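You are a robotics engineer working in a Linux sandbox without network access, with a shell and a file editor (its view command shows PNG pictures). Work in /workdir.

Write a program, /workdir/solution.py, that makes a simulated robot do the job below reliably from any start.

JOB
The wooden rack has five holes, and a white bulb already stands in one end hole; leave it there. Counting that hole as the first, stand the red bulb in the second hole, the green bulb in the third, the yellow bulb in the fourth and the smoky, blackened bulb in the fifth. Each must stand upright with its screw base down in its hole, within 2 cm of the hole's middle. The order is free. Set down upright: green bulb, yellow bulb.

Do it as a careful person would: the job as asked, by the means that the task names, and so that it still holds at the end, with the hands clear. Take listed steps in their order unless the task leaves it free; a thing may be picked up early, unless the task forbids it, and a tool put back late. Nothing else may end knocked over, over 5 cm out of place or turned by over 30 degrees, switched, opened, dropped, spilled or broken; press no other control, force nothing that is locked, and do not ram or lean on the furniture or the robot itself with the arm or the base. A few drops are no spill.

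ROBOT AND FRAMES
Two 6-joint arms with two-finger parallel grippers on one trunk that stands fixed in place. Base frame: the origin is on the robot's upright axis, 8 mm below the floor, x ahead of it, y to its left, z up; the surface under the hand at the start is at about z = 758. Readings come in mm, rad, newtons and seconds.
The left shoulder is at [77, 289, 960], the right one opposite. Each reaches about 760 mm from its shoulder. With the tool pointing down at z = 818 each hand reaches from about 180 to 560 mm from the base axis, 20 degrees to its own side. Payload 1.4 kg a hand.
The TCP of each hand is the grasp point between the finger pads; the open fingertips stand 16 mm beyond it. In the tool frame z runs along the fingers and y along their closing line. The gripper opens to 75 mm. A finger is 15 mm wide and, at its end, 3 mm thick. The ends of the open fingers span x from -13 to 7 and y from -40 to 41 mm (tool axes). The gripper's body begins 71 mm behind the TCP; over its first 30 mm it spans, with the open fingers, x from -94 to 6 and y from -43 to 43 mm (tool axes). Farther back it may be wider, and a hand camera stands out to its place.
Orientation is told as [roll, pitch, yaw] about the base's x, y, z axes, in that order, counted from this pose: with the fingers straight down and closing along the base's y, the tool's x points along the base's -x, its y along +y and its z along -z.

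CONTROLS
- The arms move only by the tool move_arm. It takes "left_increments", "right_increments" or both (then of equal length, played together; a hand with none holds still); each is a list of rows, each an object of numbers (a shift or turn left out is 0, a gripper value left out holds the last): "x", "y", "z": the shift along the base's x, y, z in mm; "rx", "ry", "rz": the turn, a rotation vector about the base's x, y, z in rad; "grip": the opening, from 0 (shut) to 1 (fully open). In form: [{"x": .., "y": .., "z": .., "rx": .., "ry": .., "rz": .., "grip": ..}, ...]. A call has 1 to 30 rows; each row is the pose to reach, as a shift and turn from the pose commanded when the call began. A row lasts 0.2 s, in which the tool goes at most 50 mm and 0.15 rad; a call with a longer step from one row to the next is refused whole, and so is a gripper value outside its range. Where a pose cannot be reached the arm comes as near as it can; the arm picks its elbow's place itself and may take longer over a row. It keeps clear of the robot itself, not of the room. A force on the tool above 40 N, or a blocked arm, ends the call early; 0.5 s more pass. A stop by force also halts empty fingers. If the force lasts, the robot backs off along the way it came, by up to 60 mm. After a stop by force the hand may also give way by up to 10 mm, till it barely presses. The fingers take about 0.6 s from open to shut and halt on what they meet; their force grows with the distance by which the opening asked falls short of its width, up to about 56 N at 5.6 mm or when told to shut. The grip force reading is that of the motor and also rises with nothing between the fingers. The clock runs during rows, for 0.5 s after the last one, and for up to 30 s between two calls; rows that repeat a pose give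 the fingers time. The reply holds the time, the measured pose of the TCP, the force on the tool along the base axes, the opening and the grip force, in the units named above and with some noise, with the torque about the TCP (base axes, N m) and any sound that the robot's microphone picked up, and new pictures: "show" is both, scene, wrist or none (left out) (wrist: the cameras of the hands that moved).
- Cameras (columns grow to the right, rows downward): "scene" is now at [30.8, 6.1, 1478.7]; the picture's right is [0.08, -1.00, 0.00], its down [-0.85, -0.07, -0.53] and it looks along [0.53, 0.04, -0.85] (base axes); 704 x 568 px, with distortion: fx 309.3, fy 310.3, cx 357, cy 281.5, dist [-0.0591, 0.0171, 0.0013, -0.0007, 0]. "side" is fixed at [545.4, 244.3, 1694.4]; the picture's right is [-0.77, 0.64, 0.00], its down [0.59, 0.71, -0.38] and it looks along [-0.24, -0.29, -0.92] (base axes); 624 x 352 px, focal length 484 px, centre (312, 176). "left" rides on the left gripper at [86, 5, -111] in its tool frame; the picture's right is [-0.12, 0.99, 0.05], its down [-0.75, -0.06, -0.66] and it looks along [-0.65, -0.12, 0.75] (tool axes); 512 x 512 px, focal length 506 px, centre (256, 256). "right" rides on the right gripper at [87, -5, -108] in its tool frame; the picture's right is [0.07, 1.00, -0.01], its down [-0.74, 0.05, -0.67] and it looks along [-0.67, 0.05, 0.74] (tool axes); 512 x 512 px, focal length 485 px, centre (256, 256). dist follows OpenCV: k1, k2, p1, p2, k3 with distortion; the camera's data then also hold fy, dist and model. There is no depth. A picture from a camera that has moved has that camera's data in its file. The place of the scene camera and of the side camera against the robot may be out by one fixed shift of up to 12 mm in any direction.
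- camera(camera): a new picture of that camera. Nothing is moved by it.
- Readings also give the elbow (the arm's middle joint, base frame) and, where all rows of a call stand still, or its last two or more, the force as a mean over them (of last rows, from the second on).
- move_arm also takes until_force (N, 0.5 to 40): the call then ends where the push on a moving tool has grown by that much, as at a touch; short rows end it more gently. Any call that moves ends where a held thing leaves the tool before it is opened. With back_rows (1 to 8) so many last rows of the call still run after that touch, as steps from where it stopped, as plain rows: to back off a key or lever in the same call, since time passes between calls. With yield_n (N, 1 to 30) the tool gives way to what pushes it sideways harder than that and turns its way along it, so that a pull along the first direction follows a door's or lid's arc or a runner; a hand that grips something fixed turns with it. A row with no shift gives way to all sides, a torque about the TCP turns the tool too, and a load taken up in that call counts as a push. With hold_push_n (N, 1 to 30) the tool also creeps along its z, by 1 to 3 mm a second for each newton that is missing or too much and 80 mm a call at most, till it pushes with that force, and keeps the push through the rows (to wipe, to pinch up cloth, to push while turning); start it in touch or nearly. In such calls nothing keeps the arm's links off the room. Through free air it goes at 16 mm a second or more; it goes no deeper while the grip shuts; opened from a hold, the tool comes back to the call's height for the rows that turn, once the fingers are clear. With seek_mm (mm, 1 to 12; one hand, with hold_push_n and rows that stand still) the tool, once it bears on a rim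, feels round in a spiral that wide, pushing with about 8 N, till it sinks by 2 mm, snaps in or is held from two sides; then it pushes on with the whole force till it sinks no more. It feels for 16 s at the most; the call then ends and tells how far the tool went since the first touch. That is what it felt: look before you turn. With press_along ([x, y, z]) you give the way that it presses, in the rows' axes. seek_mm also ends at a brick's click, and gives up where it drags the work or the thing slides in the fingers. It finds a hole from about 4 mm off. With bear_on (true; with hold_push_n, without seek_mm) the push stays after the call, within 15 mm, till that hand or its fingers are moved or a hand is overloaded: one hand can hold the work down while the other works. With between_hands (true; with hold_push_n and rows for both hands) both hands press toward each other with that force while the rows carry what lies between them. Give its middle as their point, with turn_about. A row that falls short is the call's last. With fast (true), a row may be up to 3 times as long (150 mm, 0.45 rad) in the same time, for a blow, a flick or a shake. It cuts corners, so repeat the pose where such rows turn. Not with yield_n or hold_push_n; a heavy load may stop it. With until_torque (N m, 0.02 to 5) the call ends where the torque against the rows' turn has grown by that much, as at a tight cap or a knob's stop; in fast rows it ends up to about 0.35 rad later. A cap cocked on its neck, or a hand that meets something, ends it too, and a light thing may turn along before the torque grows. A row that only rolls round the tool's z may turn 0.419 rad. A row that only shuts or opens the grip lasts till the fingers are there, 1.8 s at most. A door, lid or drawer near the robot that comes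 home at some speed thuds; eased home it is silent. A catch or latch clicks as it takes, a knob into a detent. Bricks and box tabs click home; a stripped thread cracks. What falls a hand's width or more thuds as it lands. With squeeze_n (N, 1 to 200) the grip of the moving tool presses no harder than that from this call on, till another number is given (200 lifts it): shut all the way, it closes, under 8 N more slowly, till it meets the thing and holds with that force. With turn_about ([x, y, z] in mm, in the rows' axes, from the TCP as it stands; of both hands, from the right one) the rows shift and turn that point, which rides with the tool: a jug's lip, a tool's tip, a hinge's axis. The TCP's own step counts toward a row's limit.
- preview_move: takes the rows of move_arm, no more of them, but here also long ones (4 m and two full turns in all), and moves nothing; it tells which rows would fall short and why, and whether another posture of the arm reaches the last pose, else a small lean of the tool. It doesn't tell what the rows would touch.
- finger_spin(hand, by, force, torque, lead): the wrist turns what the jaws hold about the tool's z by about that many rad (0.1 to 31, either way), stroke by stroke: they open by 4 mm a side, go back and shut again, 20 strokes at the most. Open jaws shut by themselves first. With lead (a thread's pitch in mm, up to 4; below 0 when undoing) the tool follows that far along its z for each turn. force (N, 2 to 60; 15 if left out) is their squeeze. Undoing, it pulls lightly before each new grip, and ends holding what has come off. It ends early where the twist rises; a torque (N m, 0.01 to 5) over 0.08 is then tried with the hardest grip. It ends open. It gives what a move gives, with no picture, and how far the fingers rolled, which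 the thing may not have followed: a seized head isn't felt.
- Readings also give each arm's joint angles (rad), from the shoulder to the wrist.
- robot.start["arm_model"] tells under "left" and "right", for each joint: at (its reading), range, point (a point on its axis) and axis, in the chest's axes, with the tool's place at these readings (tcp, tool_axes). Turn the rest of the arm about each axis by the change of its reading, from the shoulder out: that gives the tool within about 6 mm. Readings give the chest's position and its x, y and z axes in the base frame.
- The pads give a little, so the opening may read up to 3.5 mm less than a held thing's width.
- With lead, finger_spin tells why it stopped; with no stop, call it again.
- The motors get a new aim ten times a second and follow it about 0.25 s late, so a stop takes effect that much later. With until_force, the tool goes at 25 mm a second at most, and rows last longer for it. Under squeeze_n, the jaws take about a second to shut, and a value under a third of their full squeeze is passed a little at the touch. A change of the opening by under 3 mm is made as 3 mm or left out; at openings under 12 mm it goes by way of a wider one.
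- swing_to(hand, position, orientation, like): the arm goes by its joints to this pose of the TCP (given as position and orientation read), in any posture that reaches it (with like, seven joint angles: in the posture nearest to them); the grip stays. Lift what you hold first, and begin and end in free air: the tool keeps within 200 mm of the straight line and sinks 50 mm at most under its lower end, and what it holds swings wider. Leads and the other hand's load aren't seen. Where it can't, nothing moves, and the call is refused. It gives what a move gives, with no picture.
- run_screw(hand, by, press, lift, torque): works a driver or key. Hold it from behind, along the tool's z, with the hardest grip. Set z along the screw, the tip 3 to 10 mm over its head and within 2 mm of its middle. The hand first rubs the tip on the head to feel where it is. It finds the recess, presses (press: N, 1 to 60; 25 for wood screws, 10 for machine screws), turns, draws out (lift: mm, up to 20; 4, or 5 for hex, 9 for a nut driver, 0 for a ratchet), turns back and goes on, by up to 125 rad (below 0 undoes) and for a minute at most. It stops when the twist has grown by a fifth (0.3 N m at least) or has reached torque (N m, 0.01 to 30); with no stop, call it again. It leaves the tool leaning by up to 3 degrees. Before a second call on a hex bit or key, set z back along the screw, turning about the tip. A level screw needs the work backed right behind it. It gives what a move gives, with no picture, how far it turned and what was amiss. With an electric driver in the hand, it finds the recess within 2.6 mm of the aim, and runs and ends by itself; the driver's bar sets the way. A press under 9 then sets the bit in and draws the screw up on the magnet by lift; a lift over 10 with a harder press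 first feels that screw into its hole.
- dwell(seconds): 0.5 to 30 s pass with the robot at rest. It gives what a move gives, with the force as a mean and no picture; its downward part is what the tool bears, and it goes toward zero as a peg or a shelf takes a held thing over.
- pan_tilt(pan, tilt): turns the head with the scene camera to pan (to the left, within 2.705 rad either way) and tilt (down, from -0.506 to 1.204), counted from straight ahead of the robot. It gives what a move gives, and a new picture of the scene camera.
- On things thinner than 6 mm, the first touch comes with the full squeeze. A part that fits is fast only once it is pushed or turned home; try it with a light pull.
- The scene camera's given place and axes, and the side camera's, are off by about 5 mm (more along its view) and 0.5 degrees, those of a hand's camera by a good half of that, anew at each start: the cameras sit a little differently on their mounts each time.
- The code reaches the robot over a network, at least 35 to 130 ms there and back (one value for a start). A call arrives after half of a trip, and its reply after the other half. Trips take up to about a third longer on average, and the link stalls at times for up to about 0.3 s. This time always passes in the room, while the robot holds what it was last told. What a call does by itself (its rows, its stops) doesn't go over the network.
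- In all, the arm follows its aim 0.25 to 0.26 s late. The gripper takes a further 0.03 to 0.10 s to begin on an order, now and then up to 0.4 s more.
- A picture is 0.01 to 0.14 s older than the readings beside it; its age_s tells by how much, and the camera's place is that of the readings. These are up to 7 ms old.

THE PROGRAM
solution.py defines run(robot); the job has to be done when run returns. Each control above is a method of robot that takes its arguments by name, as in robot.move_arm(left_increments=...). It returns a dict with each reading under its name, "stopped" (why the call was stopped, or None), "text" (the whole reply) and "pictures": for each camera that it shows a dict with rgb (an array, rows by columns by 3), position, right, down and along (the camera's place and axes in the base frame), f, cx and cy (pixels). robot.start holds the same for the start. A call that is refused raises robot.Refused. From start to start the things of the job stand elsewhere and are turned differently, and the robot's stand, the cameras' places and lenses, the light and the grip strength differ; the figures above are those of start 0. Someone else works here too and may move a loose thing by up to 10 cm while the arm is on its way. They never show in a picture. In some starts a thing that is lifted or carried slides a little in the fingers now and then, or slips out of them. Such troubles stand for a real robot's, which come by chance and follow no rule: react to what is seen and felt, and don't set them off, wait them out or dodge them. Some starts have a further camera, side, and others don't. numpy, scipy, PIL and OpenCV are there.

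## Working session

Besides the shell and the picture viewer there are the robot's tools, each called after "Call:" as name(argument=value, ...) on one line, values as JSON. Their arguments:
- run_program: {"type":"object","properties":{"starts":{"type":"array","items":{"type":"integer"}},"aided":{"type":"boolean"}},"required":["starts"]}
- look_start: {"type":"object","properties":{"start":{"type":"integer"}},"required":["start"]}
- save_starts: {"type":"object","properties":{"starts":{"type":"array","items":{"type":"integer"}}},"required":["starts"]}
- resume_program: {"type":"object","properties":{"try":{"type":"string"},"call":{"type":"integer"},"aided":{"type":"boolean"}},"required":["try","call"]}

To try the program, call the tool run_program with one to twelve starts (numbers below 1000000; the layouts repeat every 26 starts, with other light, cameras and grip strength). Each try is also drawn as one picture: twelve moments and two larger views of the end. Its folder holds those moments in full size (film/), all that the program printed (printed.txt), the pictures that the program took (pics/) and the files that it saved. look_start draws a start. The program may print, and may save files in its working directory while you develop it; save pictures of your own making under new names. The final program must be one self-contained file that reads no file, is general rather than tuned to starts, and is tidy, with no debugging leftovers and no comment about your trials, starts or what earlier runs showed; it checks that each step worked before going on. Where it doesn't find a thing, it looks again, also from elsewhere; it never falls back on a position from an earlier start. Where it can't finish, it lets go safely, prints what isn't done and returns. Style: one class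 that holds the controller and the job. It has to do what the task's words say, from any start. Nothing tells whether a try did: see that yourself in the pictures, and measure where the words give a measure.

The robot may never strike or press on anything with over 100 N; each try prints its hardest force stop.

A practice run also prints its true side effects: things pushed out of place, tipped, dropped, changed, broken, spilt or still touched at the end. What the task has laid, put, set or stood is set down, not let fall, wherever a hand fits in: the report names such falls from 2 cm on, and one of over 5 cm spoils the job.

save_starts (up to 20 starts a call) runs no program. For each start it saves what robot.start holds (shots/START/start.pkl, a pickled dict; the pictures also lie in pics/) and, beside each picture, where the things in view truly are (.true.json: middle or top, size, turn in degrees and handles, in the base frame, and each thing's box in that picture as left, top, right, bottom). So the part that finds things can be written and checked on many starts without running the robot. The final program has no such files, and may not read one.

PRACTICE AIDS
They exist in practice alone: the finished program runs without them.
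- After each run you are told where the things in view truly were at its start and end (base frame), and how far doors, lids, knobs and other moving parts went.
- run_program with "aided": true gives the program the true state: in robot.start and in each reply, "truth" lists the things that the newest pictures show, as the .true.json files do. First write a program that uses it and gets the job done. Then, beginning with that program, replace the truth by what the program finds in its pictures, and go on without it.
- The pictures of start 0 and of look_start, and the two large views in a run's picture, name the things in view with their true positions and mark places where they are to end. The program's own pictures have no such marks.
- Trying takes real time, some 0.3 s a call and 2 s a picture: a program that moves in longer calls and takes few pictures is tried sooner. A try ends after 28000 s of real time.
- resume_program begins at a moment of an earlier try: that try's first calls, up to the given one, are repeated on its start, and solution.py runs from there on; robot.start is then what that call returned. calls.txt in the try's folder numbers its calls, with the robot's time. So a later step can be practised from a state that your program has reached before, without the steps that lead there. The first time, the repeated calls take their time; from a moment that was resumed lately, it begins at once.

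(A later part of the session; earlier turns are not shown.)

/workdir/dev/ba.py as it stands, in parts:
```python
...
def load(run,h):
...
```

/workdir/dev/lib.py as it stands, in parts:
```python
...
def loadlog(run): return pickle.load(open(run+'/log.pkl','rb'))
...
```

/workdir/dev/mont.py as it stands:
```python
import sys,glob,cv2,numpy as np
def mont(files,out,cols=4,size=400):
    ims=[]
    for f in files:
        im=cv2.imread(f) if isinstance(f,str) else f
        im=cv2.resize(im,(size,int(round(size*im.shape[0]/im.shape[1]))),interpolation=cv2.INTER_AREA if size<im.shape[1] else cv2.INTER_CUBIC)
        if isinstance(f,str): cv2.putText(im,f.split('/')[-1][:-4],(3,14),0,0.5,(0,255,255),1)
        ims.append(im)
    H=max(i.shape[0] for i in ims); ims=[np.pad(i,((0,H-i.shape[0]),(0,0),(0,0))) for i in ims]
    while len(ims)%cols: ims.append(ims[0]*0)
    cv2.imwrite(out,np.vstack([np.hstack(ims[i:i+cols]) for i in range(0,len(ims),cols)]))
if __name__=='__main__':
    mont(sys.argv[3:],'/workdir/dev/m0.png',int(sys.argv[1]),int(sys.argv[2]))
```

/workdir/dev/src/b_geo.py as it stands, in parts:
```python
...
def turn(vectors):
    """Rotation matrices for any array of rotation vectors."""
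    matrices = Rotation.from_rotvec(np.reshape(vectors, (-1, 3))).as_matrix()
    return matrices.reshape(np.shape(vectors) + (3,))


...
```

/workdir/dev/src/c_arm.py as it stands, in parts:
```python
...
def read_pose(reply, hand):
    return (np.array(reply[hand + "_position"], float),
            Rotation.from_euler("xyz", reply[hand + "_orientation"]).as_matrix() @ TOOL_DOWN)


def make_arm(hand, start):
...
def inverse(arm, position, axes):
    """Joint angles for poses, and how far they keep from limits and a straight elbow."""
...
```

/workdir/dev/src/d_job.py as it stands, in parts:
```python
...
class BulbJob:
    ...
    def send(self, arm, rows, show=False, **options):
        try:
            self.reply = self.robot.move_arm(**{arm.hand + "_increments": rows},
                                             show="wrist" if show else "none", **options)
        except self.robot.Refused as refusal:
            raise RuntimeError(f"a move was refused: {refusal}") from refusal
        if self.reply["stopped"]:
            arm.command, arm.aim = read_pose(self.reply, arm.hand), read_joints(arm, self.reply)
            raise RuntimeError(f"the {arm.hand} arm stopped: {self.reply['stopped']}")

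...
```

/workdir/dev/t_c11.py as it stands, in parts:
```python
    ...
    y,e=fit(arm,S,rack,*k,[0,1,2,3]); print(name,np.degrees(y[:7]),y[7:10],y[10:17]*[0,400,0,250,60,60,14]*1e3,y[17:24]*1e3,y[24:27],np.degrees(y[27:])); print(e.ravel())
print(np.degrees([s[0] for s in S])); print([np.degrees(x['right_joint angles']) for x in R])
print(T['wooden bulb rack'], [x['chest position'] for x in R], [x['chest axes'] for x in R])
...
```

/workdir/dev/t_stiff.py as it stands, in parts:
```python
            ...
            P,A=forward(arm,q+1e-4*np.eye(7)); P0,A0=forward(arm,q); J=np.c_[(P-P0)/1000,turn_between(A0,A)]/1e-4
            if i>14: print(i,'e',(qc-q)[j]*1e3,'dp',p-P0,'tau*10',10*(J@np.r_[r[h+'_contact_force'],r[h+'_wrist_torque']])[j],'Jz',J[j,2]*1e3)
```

```bash
cd /workdir && for s in 0 6 11; do echo start $s; grep -E "cal|plan|carry|PECK|depth|release|at grip|TRUTH|STOP" runs/011_start$s/notes.txt | cut -c1-130; done
```

```text
start 0
#9 cal left [2.9 1.8 3.3 2.1] [-0.5 -0.6  0.  -0.3 -1.3 -0.8 -0.8] [-12.    5.3  -2.5]
#15 cal right [3.5 1.7 3.2 3. ] [ 0.7 -1.  -0.   0.4  1.7  1.6 -2.6] [ 4.2  4.2 -2.7]
#15 plan red 3.06 left ([ 10.5 -20.9  52.3] [322.5 300. ] (1.00 0.91 0.76))
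#19 at grip [0.4 0.8 1.2]
#20 carry 17.84 [ 0.2  0.  85. ]
#27 PECK red 0 [ -2.    1.8 -10.4]
#27 depth [ -2.    1.8 -10.4] 2
#28 depth [ -1.5   2.3 -20.7] 2
#29 depth [  0.7   1.2 -21.5] 2
#30 before release ((499.00 52.00 818.00) 2)
#32 after release ((498.00 53.00 818.00) 0) [  3.   -2.5 -48.6]
#34 plan green 3.16 right ([10.8 16.2 53.9] [105.   82.5] (1.00 1.00 0.84))
#38 at grip [-0.6  1.5 -1.8]
#39 at grip [ 0.3 -0.8  0.5]
#40 carry 22.06 [ 0.8 60.   0. ]
#46 PECK green 0 [ -1.7  -1.5 -13.9]
#46 depth [ -1.7  -1.5 -13.9] 3
#47 depth [ -1.5  -1.  -21.8] 3
#48 depth [ -1.1  -0.8 -22.4] 2
#49 before release ((504.00 -15.00 818.00) 2)
#51 after release ((503.00 -17.00 818.00) 0) [  1.9   2.7 -44.6]
#53 plan yellow 3.28 right ([ 11.  -11.   55.1] [315.  307.5] (1.00 1.00 0.87))
#57 at grip [ 0.9 -0.7  2.9]
#58 carry 23.54 [0.2 0.  0. ]
#67 PECK yellow 0 [-1.7 -1.4 -9.4]
#67 depth [-1.7 -1.4 -9.4] 3
#68 depth [ -2.1  -0.7 -21. ] 3
#69 depth [ -1.3  -1.6 -22. ] 2
#70 before release ((512.00 -85.00 818.00) 2)
#72 after release ((510.00 -84.00 818.00) 0) [  0.3  -2.7 -48.6]
#74 plan smoky 3.34 right ([ 11.  -11.   55.1] [315.  307.5] (1.00 1.00 0.87))
#78 at grip [ 0.4 -0.2  0. ]
#79 carry 23.53 [0.2 0.  0. ]
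#83 PECK smoky 0 [ 1.6 -0.2  1.4]
#86 PECK smoky 1 [2.2 0.3 1.5]
#91 PECK smoky 2 [ -2.   -1.4 -10.5]
#91 depth [ -2.1  -0.6 -10.5] 3
#92 depth [ -1.3  -0.3 -20.1] 3
#93 depth [ -1.3   0.2 -20.6] 3
#94 before release ((519.00 -153.00 818.00) 3)
#96 after release ((516.00 -152.00 818.00) 0) [  0.1  -2.1 -48.2]
start 6
#8 cal left [3.2 2.6 2.5 2.7] [-0.2  0.6 -0.   0.3  3.4  0.2 -0.8] [16.  -9.7  1. ]
#14 cal right [2.4 2.6 2.9 2.7] [-0.4  0.4  0.  -0.8  2.   0.2  1.5] [10.3 -4.6 -9.2]
#14 plan red 3.04 left ([ 24.1 -19.3  48.3] [315. 300.] (1.00 0.84 0.86))
#18 at grip [-1.9 -0.6  1.2]
#19 carry 19.05 [ 0.8 30.  40. ]
#23 PECK red 0 [-0.5 -0.5 -7.5]
#23 depth [-0.5 -0.5 -7.5] 3
#24 depth [ -0.9  -0.2 -18.1] 3
#25 depth [  1.1  -0.8 -23.6] 2
#26 depth [  3.1  -1.4 -24.4] 2
#27 before release ((597.00 16.00 803.00) 2)
#29 after release ((596.00 17.00 803.00) 0) [  0.    1.5 -50.6]
#31 plan green 3.10 right ([24.1 19.3 48.3] [112.5 105. ] (1.00 0.93 0.86))
#35 at grip [-0.9  0.4 -0.3]
#36 carry 22.77 [ 0.2 30.   0. ]
#45 PECK green 0 [-2.6 -0.9 -9.5]
#45 depth [-2.6 -0.9 -9.5] 2
#46 depth [ -0.3  -0.4 -20.2] 2
#47 depth [  4.5   1.4 -22.3] 1
#48 before release ((599.00 -49.00 803.00) 1)
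#50 after release ((598.00 -50.00 803.00) 0) [  1.   -1.7 -49.6]
#52 plan yellow 3.32 right ([15.8 15.8 52.7] [105.   97.5] (1.00 1.00 0.91))
#56 at grip [ 0.3 -0.9  0.2]
#57 carry 23.52 [0.5 0.  0. ]
#64 PECK yellow 0 [ -2.3  -1.7 -10.9]
#64 depth [ -2.3  -1.7 -10.9] 2
#65 depth [  3.    0.2 -20.7] 2
#66 depth [  3.7   0.7 -21.9] 2
#67 before release ((600.00 -116.00 803.00) 2)
#69 after release ((599.00 -117.00 803.00) 0) [  0.4  -1.6 -50.4]
#71 plan smoky 3.30 right ([ 15.8 -15.8  52.7] [285.  277.5] (1.00 0.96 0.91))
#75 at grip [ 0.1 -0.9  0.9]
#76 carry 10.30 [0.2 0.  0. ]
#82 PECK smoky 0 [-1.4 -0.7 -9.3]
#82 depth [-1.4 -0.7 -9.3] 3
#83 depth [ -0.6  -0.3 -20.7] 3
#84 depth [  0.3  -0.3 -21.3] 2
#85 before release ((599.00 -188.00 803.00) 2)
#87 after release ((597.00 -186.00 803.00) 0) [  0.5  -1.7 -46.9]
#89 Traceback (most recent call last):
    J.insert(arm, plan.leave, view); J.release(arm); J.survey()
start 11
#9 cal left [1.9 3.4 4.2 1.8] [-0.1  0.3  0.   0.7  0.9  0.4 -3.1] [ 5.4 -0.5 -6.5]
#15 cal right [1.1 5.7 9.2 6.4] [-0.3  0.   0.  -3.4 13.8 -2.3 -2. ] [ 34.    1.  -27.7]
#15 plan red 3.16 left ([27.9 18.6 46.5] [75. 60.] (1.00 0.91 0.87))
#19 at grip [0.1 1.7 1.3]
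#20 at grip [-0.2  0.1 -0.4]
#21 carry 19.63 [ 0.8 60.   0. ]
#30 PECK red 0 [ 1.2 -0.3 -2.8]
#30 depth [ 1.2 -0.3 -2.8] 3
#31 depth [ 5.  -0.7 -3.2] 3
#35 PECK red 1 [-0.5  0.3 -6.5]
#35 depth [-0.5  0.3 -6.5] 3
#36 depth [ -1.4   0.4 -18.2] 3
#37 depth [  2.4  -0.8 -23. ] 2
#38 depth [  2.9  -0.6 -23.2] 2
#39 before release ((544.00 15.00 816.00) 2)
#41 after release ((542.00 14.00 816.00) 0) [  2.3   1.4 -50. ]
#43 plan green 3.49 right ([21.3 -0.  53.2] [82.5 60. ] (1.00 1.00 1.00))
#47 at grip [-3.4  0.1  2.9]
#48 at grip [ 2.2 -0.1  0.9]
#49 carry 22.75 [ 0.8 30.   0. ]
#54 PECK green 0 [ 1.8  0.6 -1.5]
#54 depth [ 1.8  0.6 -1.5] 2
#55 depth [  1.3  -0.3 -21. ] 3
#56 depth [  3.3   1.5 -24.3] 1
#57 depth [  3.5   1.2 -24.3] 1
#58 before release ((539.00 -52.00 816.00) 1)
#60 after release ((539.00 -53.00 816.00) 0) [  3.9   1.5 -47.2]
#62 plan yellow 3.59 right ([21.3 -0.  53.2] [67.5 67.5] (1.00 1.00 1.00))
#66 at grip [-1.7  0.3  3. ]
#67 carry 22.76 [  0.2 -30.    0. ]
#72 PECK yellow 0 [-1.2 -0.2 -6.5]
#72 depth [-1.2 -0.2 -6.5] 2
#73 depth [ 0.7  1.  -7.1] 3
#77 PECK yellow 1 [-1.1 -0.2 -7.8]
#77 depth [-1.1 -0.2 -7.8] 2
#78 depth [ -0.8  -0.1 -21.6] 2
#79 depth [  0.7   0.9 -24.2] 1
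#80 depth [  0.7   1.3 -24.2] 1
#81 before release ((533.00 -121.00 816.00) 1)
#83 after release ((533.00 -122.00 816.00) 0) [  1.2   1.6 -49.2]
#85 plan smoky 3.56 right ([21.3 -0.  53.2] [60. 60.] (1.00 1.00 1.00))
#89 at grip [-2.8 -5.1  4.8]
#90 at grip [-0.4 -1.1  0.3]
#91 carry 23.56 [0.2 0.  0. ]
#95 PECK smoky 0 [ 1.  -0.6 -9.3]
#95 depth [ 1.  -0.6 -9.3] 3
#96 depth [  2.   -0.7 -20.4] 3
#97 depth [  2.1  -0.1 -21.7] 2
#98 before release ((532.00 -187.00 818.00) 2)
#100 after release ((532.00 -189.00 816.00) 0) [  1.7   0.6 -48.5]
```

View /workdir/runs/011_start6/film.png

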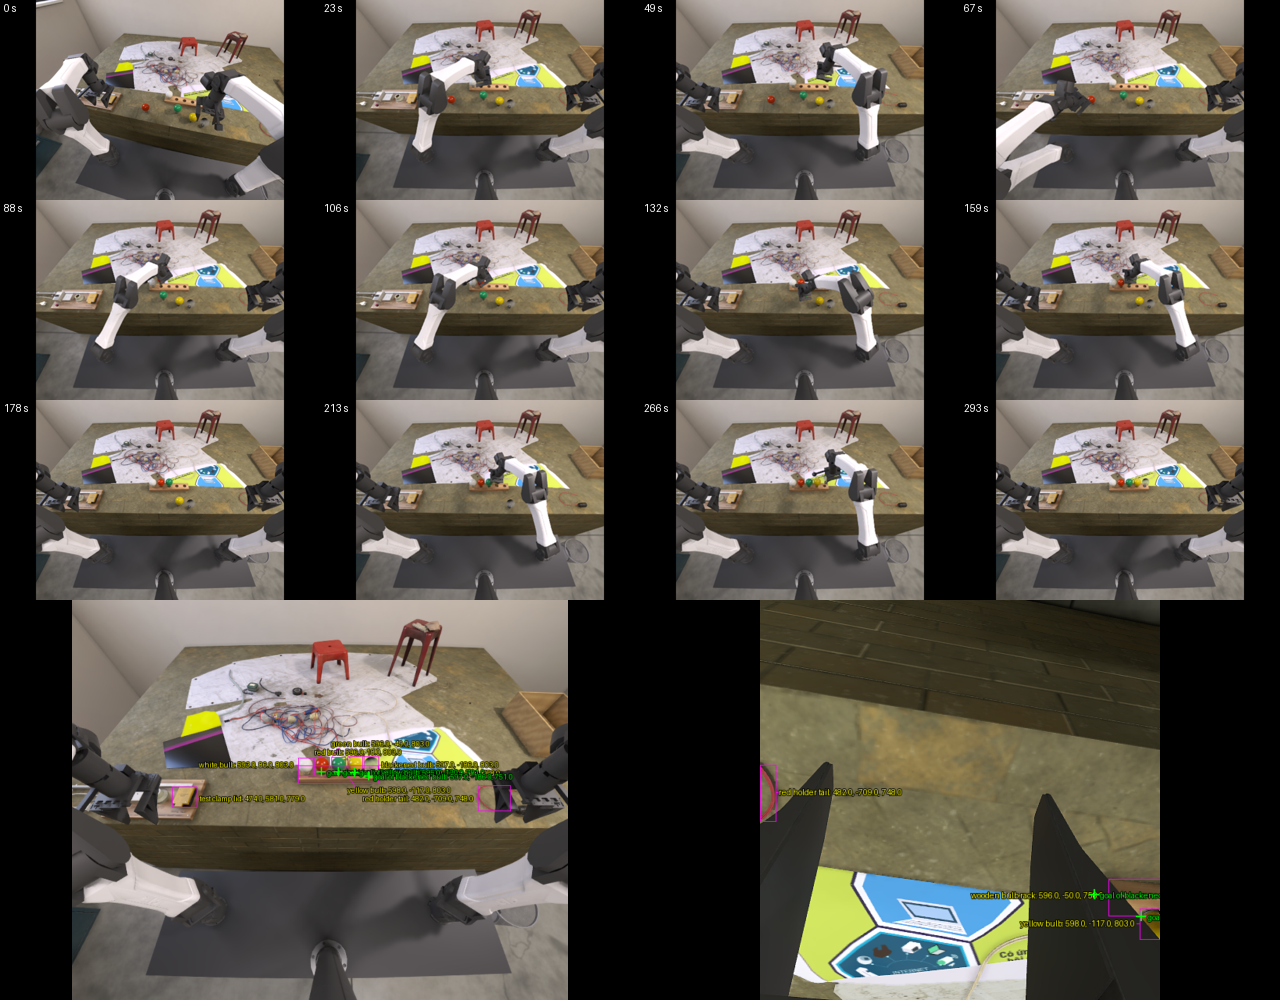

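Call:
run_program(starts=[1,2,3,4,5,7,8,9,10,12], aided=true)

```text
start 1: the program ran to its end; ended at 303 s after 94 calls; force stops 0; side effects: none; picture: runs/012_start1/film.png
truly, at the start (base frame, mm): red bulb middle [467.0, 163.0, 797.0], turned -163.0 degrees; wooden bulb rack middle [575.0, -28.0, 761.0], turned -93.0 degrees; green bulb middle [432.0, 81.0, 797.0], turned -90.0 degrees; yellow bulb middle [442.0, -82.0, 797.0], turned -93.0 degrees; blackened bulb middle [502.0, -252.0, 797.0], turned -170.0 degrees; empty hole of the bulb rack top [568.0, -164.0, 754.0], turned -93.0 degrees; white bulb middle [581.0, 108.0, 806.0], turned 170.0 degrees; test clamp lid middle [478.0, 607.0, 782.0], turned to -0.0 degrees (shut 0.0, open 100.0)
truly, at the end (base frame, mm): red bulb middle [575.0, 40.0, 806.0], turned -146.0 degrees; wooden bulb rack middle [574.0, -28.0, 761.0], turned -92.0 degrees; green bulb middle [574.0, -28.0, 806.0], turned -104.0 degrees; yellow bulb middle [573.0, -95.0, 806.0], turned -99.0 degrees; blackened bulb middle [571.0, -165.0, 806.0], turned -163.0 degrees; empty hole of the bulb rack top [570.0, -164.0, 754.0], turned -92.0 degrees; white bulb middle [576.0, 108.0, 806.0], turned 172.0 degrees; test clamp lid middle [478.0, 607.0, 782.0], turned to -0.0 degrees (shut 0.0, open 100.0); red holder tail middle [442.0, -683.0, 751.0]; black lamp holder middle [367.0, -766.0, 765.0], turned -14.0 degrees
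truly, parts that move: test clamp lid turns from 0 (shut) to 100 (open) degrees: -0 at the start, -0 to -0 on the way, -0 at the end
Traceback (most recent call last):
  File "solution.py", line 1144, in run
    try: main(Spy(robot))
         ~~~~^^^^^^^^^^^^
  File "solution.py", line 1156, in main
    J.insert(arm, plan.leave, view); J.release(arm); J.survey()
                                                     ~~~~~~~~^^
  File "solution.py", line 804, in survey
    raise RuntimeError("the rack is not in sight")
RuntimeError: the rack is not in sight

start 2: the program ran to its end; ended at 291 s after 87 calls; force stops 0; side effects: none; picture: runs/012_start2/film.png
truly, at the start (base frame, mm): red bulb middle [345.0, 265.0, 801.0], turned -98.0 degrees; wooden bulb rack middle [512.0, 49.0, 764.0], turned -83.0 degrees; green bulb middle [388.0, 148.0, 801.0], turned -178.0 degrees; yellow bulb middle [410.0, -5.0, 801.0], turned -84.0 degrees; blackened bulb middle [452.0, -259.0, 801.0], turned 110.0 degrees; empty hole of the bulb rack top [527.0, -86.0, 757.0], turned -83.0 degrees; white bulb middle [496.0, 184.0, 809.0], turned 167.0 degrees
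truly, at the end (base frame, mm): red bulb middle [505.0, 116.0, 809.0], turned -113.0 degrees; wooden bulb rack middle [512.0, 49.0, 764.0], turned -83.0 degrees; green bulb middle [512.0, 50.0, 809.0], turned -178.0 degrees; yellow bulb middle [519.0, -19.0, 809.0], turned -92.0 degrees; blackened bulb middle [526.0, -87.0, 809.0], turned 131.0 degrees; empty hole of the bulb rack top [527.0, -86.0, 757.0], turned -83.0 degrees; white bulb middle [496.0, 184.0, 809.0], turned 167.0 degrees; test clamp lid middle [344.0, 682.0, 786.0], turned to -0.0 degrees (shut 0.0, open 100.0); black lamp holder middle [437.0, -692.0, 769.0], turned -5.0 degrees; red holder tail middle [499.0, -599.0, 755.0]
truly, parts that move: test clamp lid turns from 0 (shut) to 100 (open) degrees: -0 at the start, -0 to -0 on the way, -0 at the end

start 3: the program ran to its end; ended at 91 s after 23 calls; force stops 0; side effects: none; picture: runs/012_start3/film.png
truly, at the start (base frame, mm): red bulb middle [423.0, 263.0, 799.0], turned 172.0 degrees; wooden bulb rack middle [497.0, -2.0, 762.0], turned -89.0 degrees; green bulb middle [311.0, 51.0, 799.0], turned 6.0 degrees; yellow bulb middle [399.0, -22.0, 799.0], turned 92.0 degrees; blackened bulb middle [349.0, -199.0, 799.0], turned 172.0 degrees; empty hole of the bulb rack top [500.0, -138.0, 755.0], turned -89.0 degrees; white bulb middle [494.0, 134.0, 807.0], turned 39.0 degrees; test clamp lid middle [354.0, 625.0, 784.0], turned to -0.0 degrees (shut 0.0, open 100.0)
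truly, at the end (base frame, mm): red bulb middle [410.0, 313.0, 770.0], turned -117.0 degrees; wooden bulb rack middle [497.0, -2.0, 762.0], turned -89.0 degrees; green bulb middle [311.0, 51.0, 799.0], turned 6.0 degrees; yellow bulb middle [399.0, -22.0, 799.0], turned 92.0 degrees; blackened bulb middle [349.0, -199.0, 799.0], turned 172.0 degrees; empty hole of the bulb rack top [500.0, -138.0, 755.0], turned -89.0 degrees; white bulb middle [494.0, 134.0, 807.0], turned 39.0 degrees; red holder tail middle [412.0, -665.0, 752.0]; long red wire middle [771.0, 172.0, 759.0]; thin blue wire middle [789.0, 238.0, 756.0]; black lamp holder middle [343.0, -753.0, 766.0], turned -10.0 degrees; bright blue wire middle [804.0, 241.0, 757.0]; short blue wire middle [816.0, 220.0, 762.0]; pale red wire middle [818.0, 224.0, 755.0]; looped blue wire middle [826.0, 178.0, 750.0]; looped red wire middle [858.0, 214.0, 763.0]
truly, parts that move: test clamp lid turns from 0 (shut) to 100 (open) degrees: -0 at the start, -0 to -0 on the way, -0 at the end
Traceback (most recent call last):
  File "solution.py", line 1144, in run
    try: main(Spy(robot))
         ~~~~^^^^^^^^^^^^
  File "solution.py", line 1154, in main
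    J.pick(arm, bulb, plan.take)
    ~~~~~~^^^^^^^^^^^^^^^^^^^^^^
  File "solution.py", line 998, in pick
    self.check_grip(arm)
    ~~~~~~~~~~~~~~~^^^^^
  File "solution.py", line 1002, in check_grip
    raise RuntimeError(f"the {arm.hand} hand does not hold its bulb")
RuntimeError: the left hand does not hold its bulb

start 4: the program ran to its end; ended at 306 s after 92 calls; force stops 0; side effects: none; picture: runs/012_start4/film.png
truly, at the start (base frame, mm): red bulb middle [354.0, 276.0, 807.0], turned 12.0 degrees; wooden bulb rack middle [533.0, 61.0, 770.0], turned -83.0 degrees; green bulb middle [416.0, 95.0, 807.0], turned -84.0 degrees; yellow bulb middle [416.0, -64.0, 807.0], turned -84.0 degrees; blackened bulb middle [432.0, -251.0, 807.0], turned -90.0 degrees; empty hole of the bulb rack top [550.0, -74.0, 763.0], turned -83.0 degrees; white bulb middle [517.0, 196.0, 815.0], turned -92.0 degrees; taped-off cord end middle [663.0, 169.0, 759.0], turned 77.0 degrees
truly, at the end (base frame, mm): red bulb middle [522.0, 130.0, 815.0], turned 4.0 degrees; wooden bulb rack middle [533.0, 63.0, 770.0], turned -82.0 degrees; green bulb middle [531.0, 63.0, 815.0], turned -75.0 degrees; yellow bulb middle [543.0, -5.0, 815.0], turned -82.0 degrees; blackened bulb middle [550.0, -74.0, 815.0], turned -75.0 degrees; empty hole of the bulb rack top [552.0, -72.0, 763.0], turned -82.0 degrees; white bulb middle [512.0, 197.0, 815.0], turned -91.0 degrees; test clamp lid middle [329.0, 671.0, 791.0], turned to -0.0 degrees (shut 0.0, open 100.0); black lamp holder middle [455.0, -701.0, 774.0], turned -4.0 degrees; red holder tail middle [515.0, -606.0, 760.0]
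truly, parts that move: test clamp lid turns from 0 (shut) to 100 (open) degrees: -0 at the start, -0 to -0 on the way, -0 at the end
Traceback (most recent call last):
  File "solution.py", line 1144, in run
    try: main(Spy(robot))
         ~~~~^^^^^^^^^^^^
  File "solution.py", line 1156, in main
    J.insert(arm, plan.leave, view); J.release(arm); J.survey()
                                                     ~~~~~~~~^^
  File "solution.py", line 804, in survey
    raise RuntimeError("the rack is not in sight")
RuntimeError: the rack is not in sight

start 5: the program ran to its end; ended at 283 s after 86 calls; force stops 0; side effects: none; picture: runs/012_start5/film.png
truly, at the start (base frame, mm): red bulb middle [357.0, 150.0, 798.0], turned -5.0 degrees; wooden bulb rack middle [538.0, -44.0, 762.0], turned -94.0 degrees; green bulb middle [448.0, 19.0, 798.0], turned 1.0 degrees; yellow bulb middle [351.0, -94.0, 798.0], turned -171.0 degrees; blackened bulb middle [304.0, -295.0, 798.0], turned -93.0 degrees; empty hole of the bulb rack top [529.0, -179.0, 755.0], turned -94.0 degrees; white bulb middle [547.0, 92.0, 807.0], turned -16.0 degrees
truly, at the end (base frame, mm): red bulb middle [540.0, 26.0, 807.0], turned -3.0 degrees; wooden bulb rack middle [537.0, -44.0, 762.0], turned -93.0 degrees; green bulb middle [538.0, -44.0, 807.0], turned -10.0 degrees; yellow bulb middle [533.0, -111.0, 807.0], turned 175.0 degrees; blackened bulb middle [531.0, -180.0, 807.0], turned -85.0 degrees; empty hole of the bulb rack top [530.0, -179.0, 755.0], turned -93.0 degrees; white bulb middle [543.0, 93.0, 807.0], turned -16.0 degrees; test clamp lid middle [453.0, 594.0, 783.0], turned to -0.0 degrees (shut 0.0, open 100.0); red holder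 tail middle [393.0, -695.0, 752.0]; black lamp holder middle [317.0, -777.0, 766.0], turned -15.0 degrees
truly, parts that move: test clamp lid turns from 0 (shut) to 100 (open) degrees: -0 at the start, -0 to -0 on the way, -0 at the end

start 7: the program ran to its end; ended at 286 s after 88 calls; force stops 0; side effects: none; picture: runs/012_start7/film.png
truly, at the start (base frame, mm): red bulb middle [445.0, 199.0, 802.0], turned 165.0 degrees; wooden bulb rack middle [566.0, 41.0, 765.0], turned -85.0 degrees; green bulb middle [409.0, 57.0, 802.0], turned -89.0 degrees; yellow bulb middle [407.0, -84.0, 802.0], turned 100.0 degrees; blackened bulb middle [469.0, -226.0, 802.0], turned 89.0 degrees; empty hole of the bulb rack top [579.0, -95.0, 758.0], turned -85.0 degrees; white bulb middle [553.0, 176.0, 810.0], turned -58.0 degrees; test clamp lid middle [378.0, 656.0, 786.0], turned to -0.0 degrees (shut 0.0, open 100.0)
truly, at the end (base frame, mm): red bulb middle [558.0, 111.0, 810.0], turned 158.0 degrees; wooden bulb rack middle [568.0, 42.0, 765.0], turned -83.0 degrees; green bulb middle [569.0, 42.0, 810.0], turned -80.0 degrees; yellow bulb middle [577.0, -24.0, 810.0], turned 103.0 degrees; blackened bulb middle [586.0, -93.0, 810.0], turned 103.0 degrees; empty hole of the bulb rack top [585.0, -93.0, 758.0], turned -83.0 degrees; white bulb middle [550.0, 177.0, 810.0], turned -55.0 degrees; test clamp lid middle [378.0, 656.0, 786.0], turned to -0.0 degrees (shut 0.0, open 100.0); red holder tail middle [529.0, -626.0, 755.0]; black lamp holder middle [467.0, -719.0, 769.0], turned -5.0 degrees
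truly, parts that move: test clamp lid turns from 0 (shut) to 100 (open) degrees: -0 at the start, -0 to -0 on the way, -0 at the end

start 8: the program ran to its end; ended at 302 s after 92 calls; force stops 0; side effects: none; picture: runs/012_start8/film.png
truly, at the start (base frame, mm): red bulb middle [551.0, 269.0, 811.0], turned -179.0 degrees; wooden bulb rack middle [546.0, 52.0, 775.0], turned -89.0 degrees; green bulb middle [363.0, 66.0, 811.0], turned 65.0 degrees; yellow bulb middle [399.0, -48.0, 811.0], turned 90.0 degrees; blackened bulb middle [478.0, -162.0, 811.0], turned 1.0 degrees; empty hole of the bulb rack top [549.0, -84.0, 768.0], turned -89.0 degrees; white bulb middle [543.0, 188.0, 820.0], turned -65.0 degrees; test clamp lid middle [406.0, 680.0, 796.0], turned to -0.0 degrees (shut 0.0, open 100.0)
truly, at the end (base frame, mm): red bulb middle [545.0, 121.0, 820.0], turned -172.0 degrees; wooden bulb rack middle [547.0, 53.0, 775.0], turned -88.0 degrees; green bulb middle [548.0, 55.0, 820.0], turned 78.0 degrees; yellow bulb middle [550.0, -13.0, 820.0], turned 82.0 degrees; blackened bulb middle [552.0, -83.0, 820.0], turned 9.0 degrees; empty hole of the bulb rack top [551.0, -83.0, 768.0], turned -88.0 degrees; white bulb middle [542.0, 190.0, 820.0], turned -64.0 degrees; test clamp lid middle [406.0, 680.0, 796.0], turned to -0.0 degrees (shut 0.0, open 100.0); red holder tail middle [459.0, -609.0, 765.0]
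truly, parts that move: test clamp lid turns from 0 (shut) to 100 (open) degrees: -0 at the start, -0 to -0 on the way, -0 at the end

start 9: the program ran to its end; ended at 332 s after 100 calls; force stops 0; side effects: none; picture: runs/012_start9/film.png
truly, at the start (base frame, mm): red bulb middle [414.0, 247.0, 801.0], turned 173.0 degrees; wooden bulb rack middle [549.0, 36.0, 764.0], turned -96.0 degrees; green bulb middle [404.0, 162.0, 801.0], turned -78.0 degrees; yellow bulb middle [445.0, 13.0, 801.0], turned -10.0 degrees; blackened bulb middle [355.0, -177.0, 801.0], turned -90.0 degrees; empty hole of the bulb rack top [535.0, -99.0, 757.0], turned -96.0 degrees; white bulb middle [563.0, 171.0, 809.0], turned -25.0 degrees
truly, at the end (base frame, mm): red bulb middle [554.0, 104.0, 809.0], turned 167.0 degrees; wooden bulb rack middle [548.0, 36.0, 764.0], turned -95.0 degrees; green bulb middle [549.0, 35.0, 809.0], turned -84.0 degrees; yellow bulb middle [543.0, -33.0, 809.0], turned -15.0 degrees; blackened bulb middle [536.0, -100.0, 809.0], turned -89.0 degrees; empty hole of the bulb rack top [537.0, -100.0, 757.0], turned -95.0 degrees; white bulb middle [558.0, 171.0, 809.0], turned -21.0 degrees; red holder tail middle [381.0, -610.0, 754.0]; black lamp holder middle [302.0, -689.0, 768.0], turned -17.0 degrees; test clamp lid middle [487.0, 676.0, 786.0], turned to -0.0 degrees (shut 0.0, open 100.0); red wire end middle [404.0, -726.0, 751.0], turned -114.0 degrees
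truly, parts that move: test clamp lid turns from 0 (shut) to 100 (open) degrees: -0 at the start, -0 to -0 on the way, -0 at the end

start 10: the program ran to its end; ended at 278 s after 84 calls; force stops 0; side effects: none; picture: runs/012_start10/film.png
truly, at the start (base frame, mm): red bulb middle [341.0, 390.0, 810.0], turned 10.0 degrees; wooden bulb rack middle [537.0, 88.0, 773.0], turned -85.0 degrees; green bulb middle [452.0, 99.0, 810.0], turned 2.0 degrees; yellow bulb middle [432.0, 3.0, 810.0], turned 173.0 degrees; blackened bulb middle [448.0, -169.0, 810.0], turned -87.0 degrees; empty hole of the bulb rack top [548.0, -48.0, 766.0], turned -85.0 degrees; white bulb middle [526.0, 223.0, 818.0], turned 132.0 degrees
truly, at the end (base frame, mm): red bulb middle [530.0, 155.0, 818.0], turned -18.0 degrees; wooden bulb rack middle [536.0, 88.0, 773.0], turned -84.0 degrees; green bulb middle [536.0, 89.0, 818.0], turned 11.0 degrees; yellow bulb middle [542.0, 22.0, 818.0], turned 180.0 degrees; blackened bulb middle [551.0, -46.0, 818.0], turned -80.0 degrees; empty hole of the bulb rack top [550.0, -47.0, 766.0], turned -84.0 degrees; white bulb middle [520.0, 223.0, 818.0], turned 134.0 degrees; test clamp lid middle [357.0, 705.0, 794.0], turned to -0.0 degrees (shut 0.0, open 100.0); black lamp holder middle [428.0, -670.0, 777.0], turned -6.0 degrees; red holder tail middle [491.0, -578.0, 763.0]
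truly, parts that move: test clamp lid turns from 0 (shut) to 100 (open) degrees: -0 at the start, -0 to -0 on the way, -0 at the end
Traceback (most recent call last):
  File "solution.py", line 1144, in run
    try: main(Spy(robot))
         ~~~~^^^^^^^^^^^^
  File "solution.py", line 1156, in main
    J.insert(arm, plan.leave, view); J.release(arm); J.survey()
                                                     ~~~~~~~~^^
  File "solution.py", line 804, in survey
    raise RuntimeError("the rack is not in sight")
RuntimeError: the rack is not in sight

start 12: the program ran to its end; ended at 306 s after 94 calls; force stops 0; side effects: none; picture: runs/012_start12/film.png
truly, at the start (base frame, mm): red bulb middle [493.0, 345.0, 802.0], turned 82.0 degrees; wooden bulb rack middle [542.0, 12.0, 765.0], turned -94.0 degrees; green bulb middle [334.0, 77.0, 802.0], turned 157.0 degrees; yellow bulb middle [409.0, -40.0, 802.0], turned -94.0 degrees; blackened bulb middle [382.0, -122.0, 802.0], turned 81.0 degrees; empty hole of the bulb rack top [534.0, -124.0, 758.0], turned -94.0 degrees; white bulb middle [550.0, 147.0, 810.0], turned 7.0 degrees; test clamp lid middle [452.0, 648.0, 787.0], turned to -0.0 degrees (shut 0.0, open 100.0)
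truly, at the end (base frame, mm): red bulb middle [545.0, 83.0, 810.0], turned 53.0 degrees; wooden bulb rack middle [543.0, 13.0, 765.0], turned -92.0 degrees; green bulb middle [542.0, 15.0, 810.0], turned 165.0 degrees; yellow bulb middle [542.0, -53.0, 810.0], turned -77.0 degrees; blackened bulb middle [538.0, -123.0, 810.0], turned 74.0 degrees; empty hole of the bulb rack top [538.0, -122.0, 758.0], turned -92.0 degrees; white bulb middle [547.0, 151.0, 810.0], turned 11.0 degrees; red holder tail middle [402.0, -641.0, 756.0]; black lamp holder middle [326.0, -723.0, 769.0], turned -14.0 degrees; test clamp lid middle [452.0, 648.0, 787.0], turned to -0.0 degrees (shut 0.0, open 100.0)
truly, parts that move: test clamp lid turns from 0 (shut) to 100 (open) degrees: -0 at the start, -0 to -0 on the way, -0 at the end
Traceback (most recent call last):
  File "solution.py", line 1144, in run
    try: main(Spy(robot))
         ~~~~^^^^^^^^^^^^
  File "solution.py", line 1156, in main
    J.insert(arm, plan.leave, view); J.release(arm); J.survey()
                                                     ~~~~~~~~^^
  File "solution.py", line 804, in survey
    raise RuntimeError("the rack is not in sight")
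RuntimeError: the rack is not in sight
```

```bash
cd /workdir && cut -c1-220 runs/012_start3/notes.txt | head -20; grep -E "TRUTH|STOP" runs/012_*/notes.txt; for s in 1 2 4 5 7 8 9 10 12; do echo -n "$s: "; grep -E "PECK" runs/012_start$s/notes.txt | awk '{printf "%s%s ", substr($3,1,1), $4}'; grep -E "carry" runs/012_start$s/notes.txt | cut -d' ' -f3- | tr '\n' ' '; echo; done; python dev/mont.py 4 400 runs/012_start3/sk*.png; ls runs/012_start3/
```

```text
#9 cal left [4.9 2.1 6.2 2.6] [ 1.4 -0.6  0.   1.4 -6.4  1.3  1. ] [-30.9  12.4  -1.1]
#15 cal right [4.  2.7 4.5 2.6] [ 0.3 -0.6 -0.  -0.1 -1.   1.9  3.7] [-25.    4.1  -5.7]
#15 plan red 3.34 left ([ 15.8 -15.8  52.7] [322.5 300. ] (1.00 0.94 0.91))
#16 loose red (([ 1.3  0.6 -2. ] [  0.8   0.  -57.3] 0.57) ([ 1.2  0.6 -2. ] [  0.8   0.  -57.3] 0.57) ([ 23.1 -10.4 -26.9] [ 52.5 -15.5 -17.1] 0.31) ([ 28.7 -10.2 -44.3] [ 29.5 -49.1  -1.5] 0.22) ([-25.   13.3  24.3] [ 
#17 loose red (([-0.2 -1.7 -0.9] [  1.    0.1 -57.3] 0.60) ([-10.3  14.4   3.7] [ -0.2   0.7 -57.3] 0.12))
#19 held [13.6  6.6 -9.1] [ 15.6 -16.5  52.6] lean [ 1.3 -0.2] 0.64 ((1.52 0.55))
#19 at grip [16.6  6.6 -4.1]
#20 held [12.4  8.3 -9.7] [ 15.7 -14.8  53.1] lean [2.2 0.6] 0.63 ((1.07 0.61) (1.97 0.56))
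#20 at grip [15.4  8.3 -4.7]
#21 held [ 11.6   8.1 -10.7] [ 15.1 -12.5  53.8] lean [4. 2.] 0.63 ((2.12 0.56) (6.02 0.50) (1.93 0.57))
#21 at grip [14.6  8.1 -5.7]
#22 held [ 11.6   8.1 -11.5] [13.7 -8.9 54.9] lean [7.5 3.7] 0.61 ((3.26 0.33) (4.07 0.50) (2.36 0.54))
#22 at grip [14.6  8.1 -6.5]
#23 TRUTH moved red bulb (417.00 259.00 800.00) (410.00 313.00 770.00) 78
#23 Traceback (most recent call last):
  File "solution.py", line 1144, in run
    try: main(Spy(robot))
         ~~~~^^^^^^^^^^^^
  File "solution.py", line 1154, in main
    J.pick(arm, bulb, plan.take)
runs/012_start3/notes.txt:#23 TRUTH moved red bulb (417.00 259.00 800.00) (410.00 313.00 770.00) 78
runs/012_start9/notes.txt:#76 TRUTH moved yellow bulb (547.00 -30.00 810.00) (542.00 -34.00 810.00) 2
1: r0 g0 y0 s0 s1 22.35 [ 0.8 30.   0. ] 22.79 [ 0.8 30.   0. ] 23.53 [0.5 0.  0. ] 23.53 [0.2 0.  0. ] 
2: r0 g0 g1 y0 s0 17.86 [ 0.2  0.  85. ] 22.84 [ 0.8 30.   0. ] 23.43 [0.5 0.  0. ] 23.52 [0.2 0.  0. ] 
4: r0 r1 g0 y0 s0 21.24 [ 0.8 30.   0. ] 22.81 [ 0.5 30.   0. ] 23.53 [0.5 0.  0. ] 23.52 [0.2 0.  0. ] 
5: r0 g0 y0 s0 s1 17.49 [ 0.5  0.  40. ] 22.77 [ 0.5 30.   0. ] 23.52 [0.2 0.  0. ] 23.54 [0.2 0.  0. ] 
7: r0 g0 y0 s0 22.32 [ 0.8 30.   0. ] 23.52 [0.2 0.  0. ] 23.51 [0.2 0.  0. ] 23.52 [0.2 0.  0. ] 
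8: r0 g0 y0 s0 s1 17.86 [ 0.2  0.  85. ] 23.53 [0.8 0.  0. ] 23.52 [0.5 0.  0. ] 23.53 [0.2 0.  0. ] 
9: r0 r1 r2 r3 g0 y0 s0 s1 17.85 [ 0.2  0.  85. ] 22.24 [ 0.5 30.   0. ] 22.86 [ 0.2 30.   0. ] 23.54 [0.8 0.  0. ] 
10: r0 g0 y0 s0 20.71 [ 0.8 60.   0. ] 23.52 [0.8 0.  0. ] 23.54 [0.2 0.  0. ] 23.52 [0.2 0.  0. ] 
12: r0 g0 y0 s0 s1 s2 20.02 [  0.8 120.    0. ] 22.90 [0.5 0.  0. ] 23.57 [0.5 0.  0. ] 23.53 [0.2 0.  0. ] 
calls.txt
film
film.png
log.pkl
notes.txt
pics
printed.txt
sk016.png
sk017.png
sk019.png
sk020.png
sk021.png
sk022.png
solution.py
```

View /workdir/dev/m0.png

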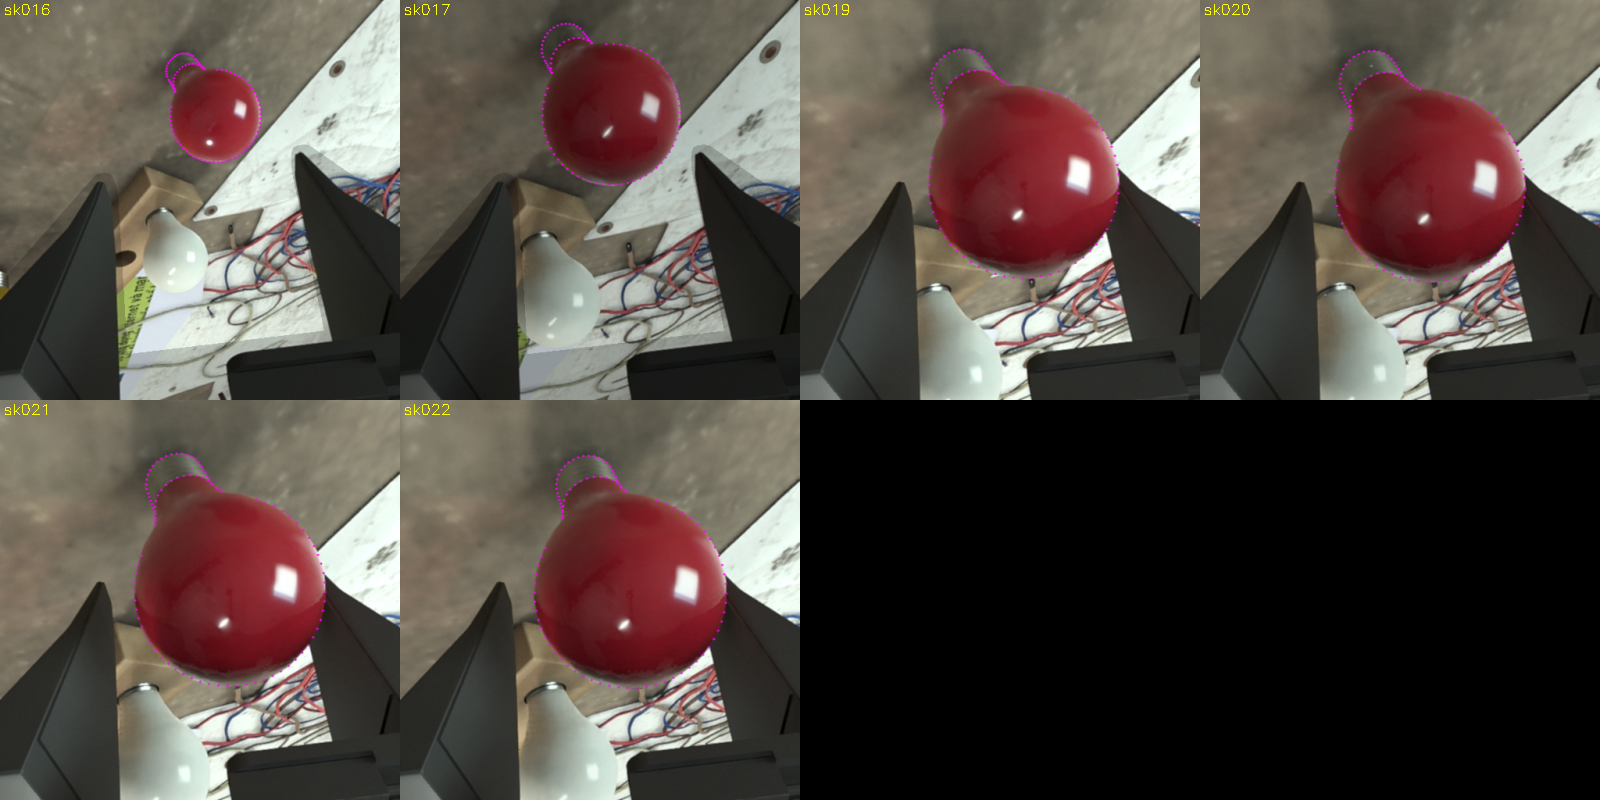

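```bash
cd /workdir && cat > dev/t_j.py <<'EOF'
from lib import *
log=loadlog(sys.argv[1]); h=sys.argv[2]; a,b=int(sys.argv[3]),int(sys.argv[4])
arm=make_arm(h,log[0][2]); p,R=arm.command
print(np.degrees(arm.limits).T)
for i,(n,k,r) in enumerate(log):
    if h+'_increments' in k:
        row=k[h+'_increments'][-1]; p=p+[row.get(c,0) for c in 'xyz']; R=turn(np.array([row.get(c,0.) for c in ('rx','ry','rz')]))@R
        if a<=i<=b:
            print(i,'cmd',np.degrees(inverse(arm,p,R)[0]),'read',np.degrees(r[h+'_joint angles']),'d',read_pose(r,h)[0]-p,r[h+'_contact_force']); print('    ',r['text'].split('clock')[0][:400].replace('\n',' '))
        if r['stopped']: p,R=read_pose(r,h)
EOF
python dev/t_j.py runs/012_start3 left 16 22
```

```text
[[-148.  -88.    0.    2.  -88.    2. -118.]
 [ 173.  118.    0.  175.   88.  178.  118.]]
16 cmd [  9.7  -0.4   0.  116.9  49.1  97.2 -27.4] read [ 14.7   1.6   0.  117.7  45.1  97.9 -28. ] d [  9.6 -25.5 -10.8] [0.3, -0.1, 0.4]
     
17 cmd [ 10.1  14.9   0.  114.7  34.7  96.7 -26.6] read [ 14.6  17.3   0.  114.6  31.   97.5 -27.7] d [  9.4 -26.4 -10.9] [-0.9, 1.2, 0.2]
     
18 cmd [ 10.   16.4   0.  115.6  31.7  96.3 -26.1] read [ 14.5  18.4   0.  114.7  28.7  97.4 -27.4] d [ 11.9 -26.8  -4.8] [-0.3, 0.2, 2.1]
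     
19 cmd [  9.1  23.8   0.  115.1  24.8  95.9 -27. ] read [ 13.4  26.4   0.  114.5  21.4  97.  -28.4] d [  9.5 -25.4 -10.2] [1.0, -1.1, -0.4]
     
20 cmd [  9.4  23.3   0.  115.8  24.8  95.7 -26.4] read [ 13.5  26.    0.  115.2  21.1  96.6 -27.9] d [ 10.2 -25.3 -11.2] [-1.1, 0.7, -1.0]
     
21 cmd [  9.7  23.1   0.  116.3  24.8  95.7 -25.9] read [ 13.8  25.9   0.  115.5  21.3  96.6 -27.4] d [ 10.4 -25.4 -10.9] [1.3, -0.1, -0.3]
     
22 cmd [ 10.1  22.7   0.  117.1  24.7  95.8 -25.3] read [ 14.4  25.3   0.  116.5  21.   96.7 -26.7] d [ 10.1 -25.5 -10.3] [-1.2, 0.2, -1.0]
     
```

```bash
cd /workdir && python dev/t_j.py runs/012_start3 left 0 16 | grep -v '^ *$'; python - <<'EOF'
import pickle,glob,re,collections
log=pickle.load(open('runs/012_start3/log.pkl','rb'))
for i in range(3,10): print(i,log[i][0],log[i][2]['text'][:1500] if i==6 else '', [k for k in log[i][2] if k not in log[1][2]])
C=collections.Counter()
for f in glob.glob('runs/01[12]_*/log.pkl'):
    for n,k,r in pickle.load(open(f,'rb'))[1:]:
        for l in r['text'].split('\n'): C[re.sub(r'[-0-9.]+','#',l)[:200]]+=1
for k,v in C.most_common(): print(v,k)
EOF
```

```text
[[-148.  -88.    0.    2.  -88.    2. -118.]
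 [ 173.  118.    0.  175.   88.  178.  118.]]
1 cmd [-36.    4.3   0.   91.   84.7  90.  -36. ] read [-36.1   4.5   0.   90.9  84.6  89.9 -36.1] d [ 0.5  0.6 -0.7] [-0.1, -0.6, 1.0]
4 cmd [41.1 32.6  0.  58.7 77.2 90.6 41. ] read [41.  32.6  0.  58.6 77.3 90.5 40.8] d [ 0.   0.6 -0. ] [-1.5, 0.8, 0.0]
5 cmd [36.1 17.3  0.  97.1 44.3 89.   7.8] read [36.2 17.6  0.  97.1 44.2 89.2  7.6] d [ 0.   0.  -1.5] [-0.1, 1.0, -0.5]
6 cmd [ 34.2  54.1   0.   30.7  88.7  88.6 -51.2] read [ 34.1  53.6   0.   31.7  88.2  88.4 -51.4] d [-0.6  0.3 -0. ] [2.0, -2.1, 1.1]
7 cmd [ 32.7  16.5   0.   98.9  41.4  86.9 -40.7] read [ 32.7  16.5   0.   99.   41.4  86.9 -40.8] d [-0.9 -0.  -1.3] [-1.8, 0.7, -0.3]
8 cmd [-32.2   9.3   0.   84.2  92.   88.8 -31.6] read [-26.7   5.3   0.   90.3  87.4  87.5 -30.9] d [  9.3 -27.2  -9.6] [-3.5, -2.1, -2.8]
16 cmd [  9.7  -0.4   0.  116.9  49.1  97.2 -27.4] read [ 14.7   1.6   0.  117.7  45.1  97.9 -28. ] d [  9.6 -25.5 -10.8] [0.3, -0.1, 0.4]
3 pan_tilt  []
4 move_arm  []
5 move_arm  []
6 move_arm clock: 26.3
left_position: [467.3, 59.9, 953.8]
left_orientation: [0.072, -0.092, -1.498]
left_contact_force: [2.0, -2.1, 1.1]
left_wrist_torque: [0.01, 0.03, -0.05]
left_finger_gap: 75.0
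left_gripper_force: 0.1
left_joint angles: [0.595, 0.935, 0.0, 0.553, 1.539, 1.543, -0.897]
left_elbow: [251.9, 169.1, 1116.8]
right_position: [248.5, -469.7, 1019.5]
right_orientation: [0.0, 0.004, -0.001]
right_contact_force: [-0.8, 0.1, -1.3]
right_wrist_torque: [-0.01, 0.03, -0.01]
right_finger_gap: 75.0
right_gripper_force: 0.0
right_joint angles: [-0.628, 0.072, 0.0, 1.593, 1.478, 1.573, -0.627]
right_elbow: [92.0, -323.1, 1222.9]
left joints allow a turn about the tool's z of: [1.047, 0.0]
chest position: [-0.0, -0.1, 959.9]
chest axes: [[1.0, 0.0, 0.0], [0.0, 1.0, 0.0], [0.0, 0.0, 1.0]]
head pan, tilt: [0.0, 1.0] []
7 move_arm  []
8 move_arm  ['left hand out of reach, approached as far as the arm can']
9 pan_tilt  []
1129 clock: #
1129 left_position: [#, #, #]
1129 left_orientation: [#, #, #]
1129 left_contact_force: [#, #, #]
1129 left_wrist_torque: [#, #, #]
1129 left_finger_gap: #
1129 left_gripper_force: #
1129 left_joint angles: [#, #, #, #, #, #, #]
1129 left_elbow: [#, #, #]
1129 right_position: [#, #, #]
1129 right_orientation: [#, #, #]
1129 right_contact_force: [#, #, #]
1129 right_wrist_torque: [#, #, #]
1129 right_finger_gap: #
1129 right_gripper_force: #
1129 right_joint angles: [#, #, #, #, #, #, #]
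1129 right_elbow: [#, #, #]
1129 chest position: [#, #, #]
1129 chest axes: [[#, #, #], [#, #, #], [#, #, #]]
1129 head pan, tilt: [#, #]
598 right joints allow a turn about the tool's z of: [#, #]
444 left joints allow a turn about the tool's z of: [#, #]
97 left_mean force: [#, #, #]
97 right_mean force: [#, #, #]
2 left hand out of reach, approached as far as the arm can: row # (row #: joint # at its end (# is at the shoulder); short by # mm and # rad)
```

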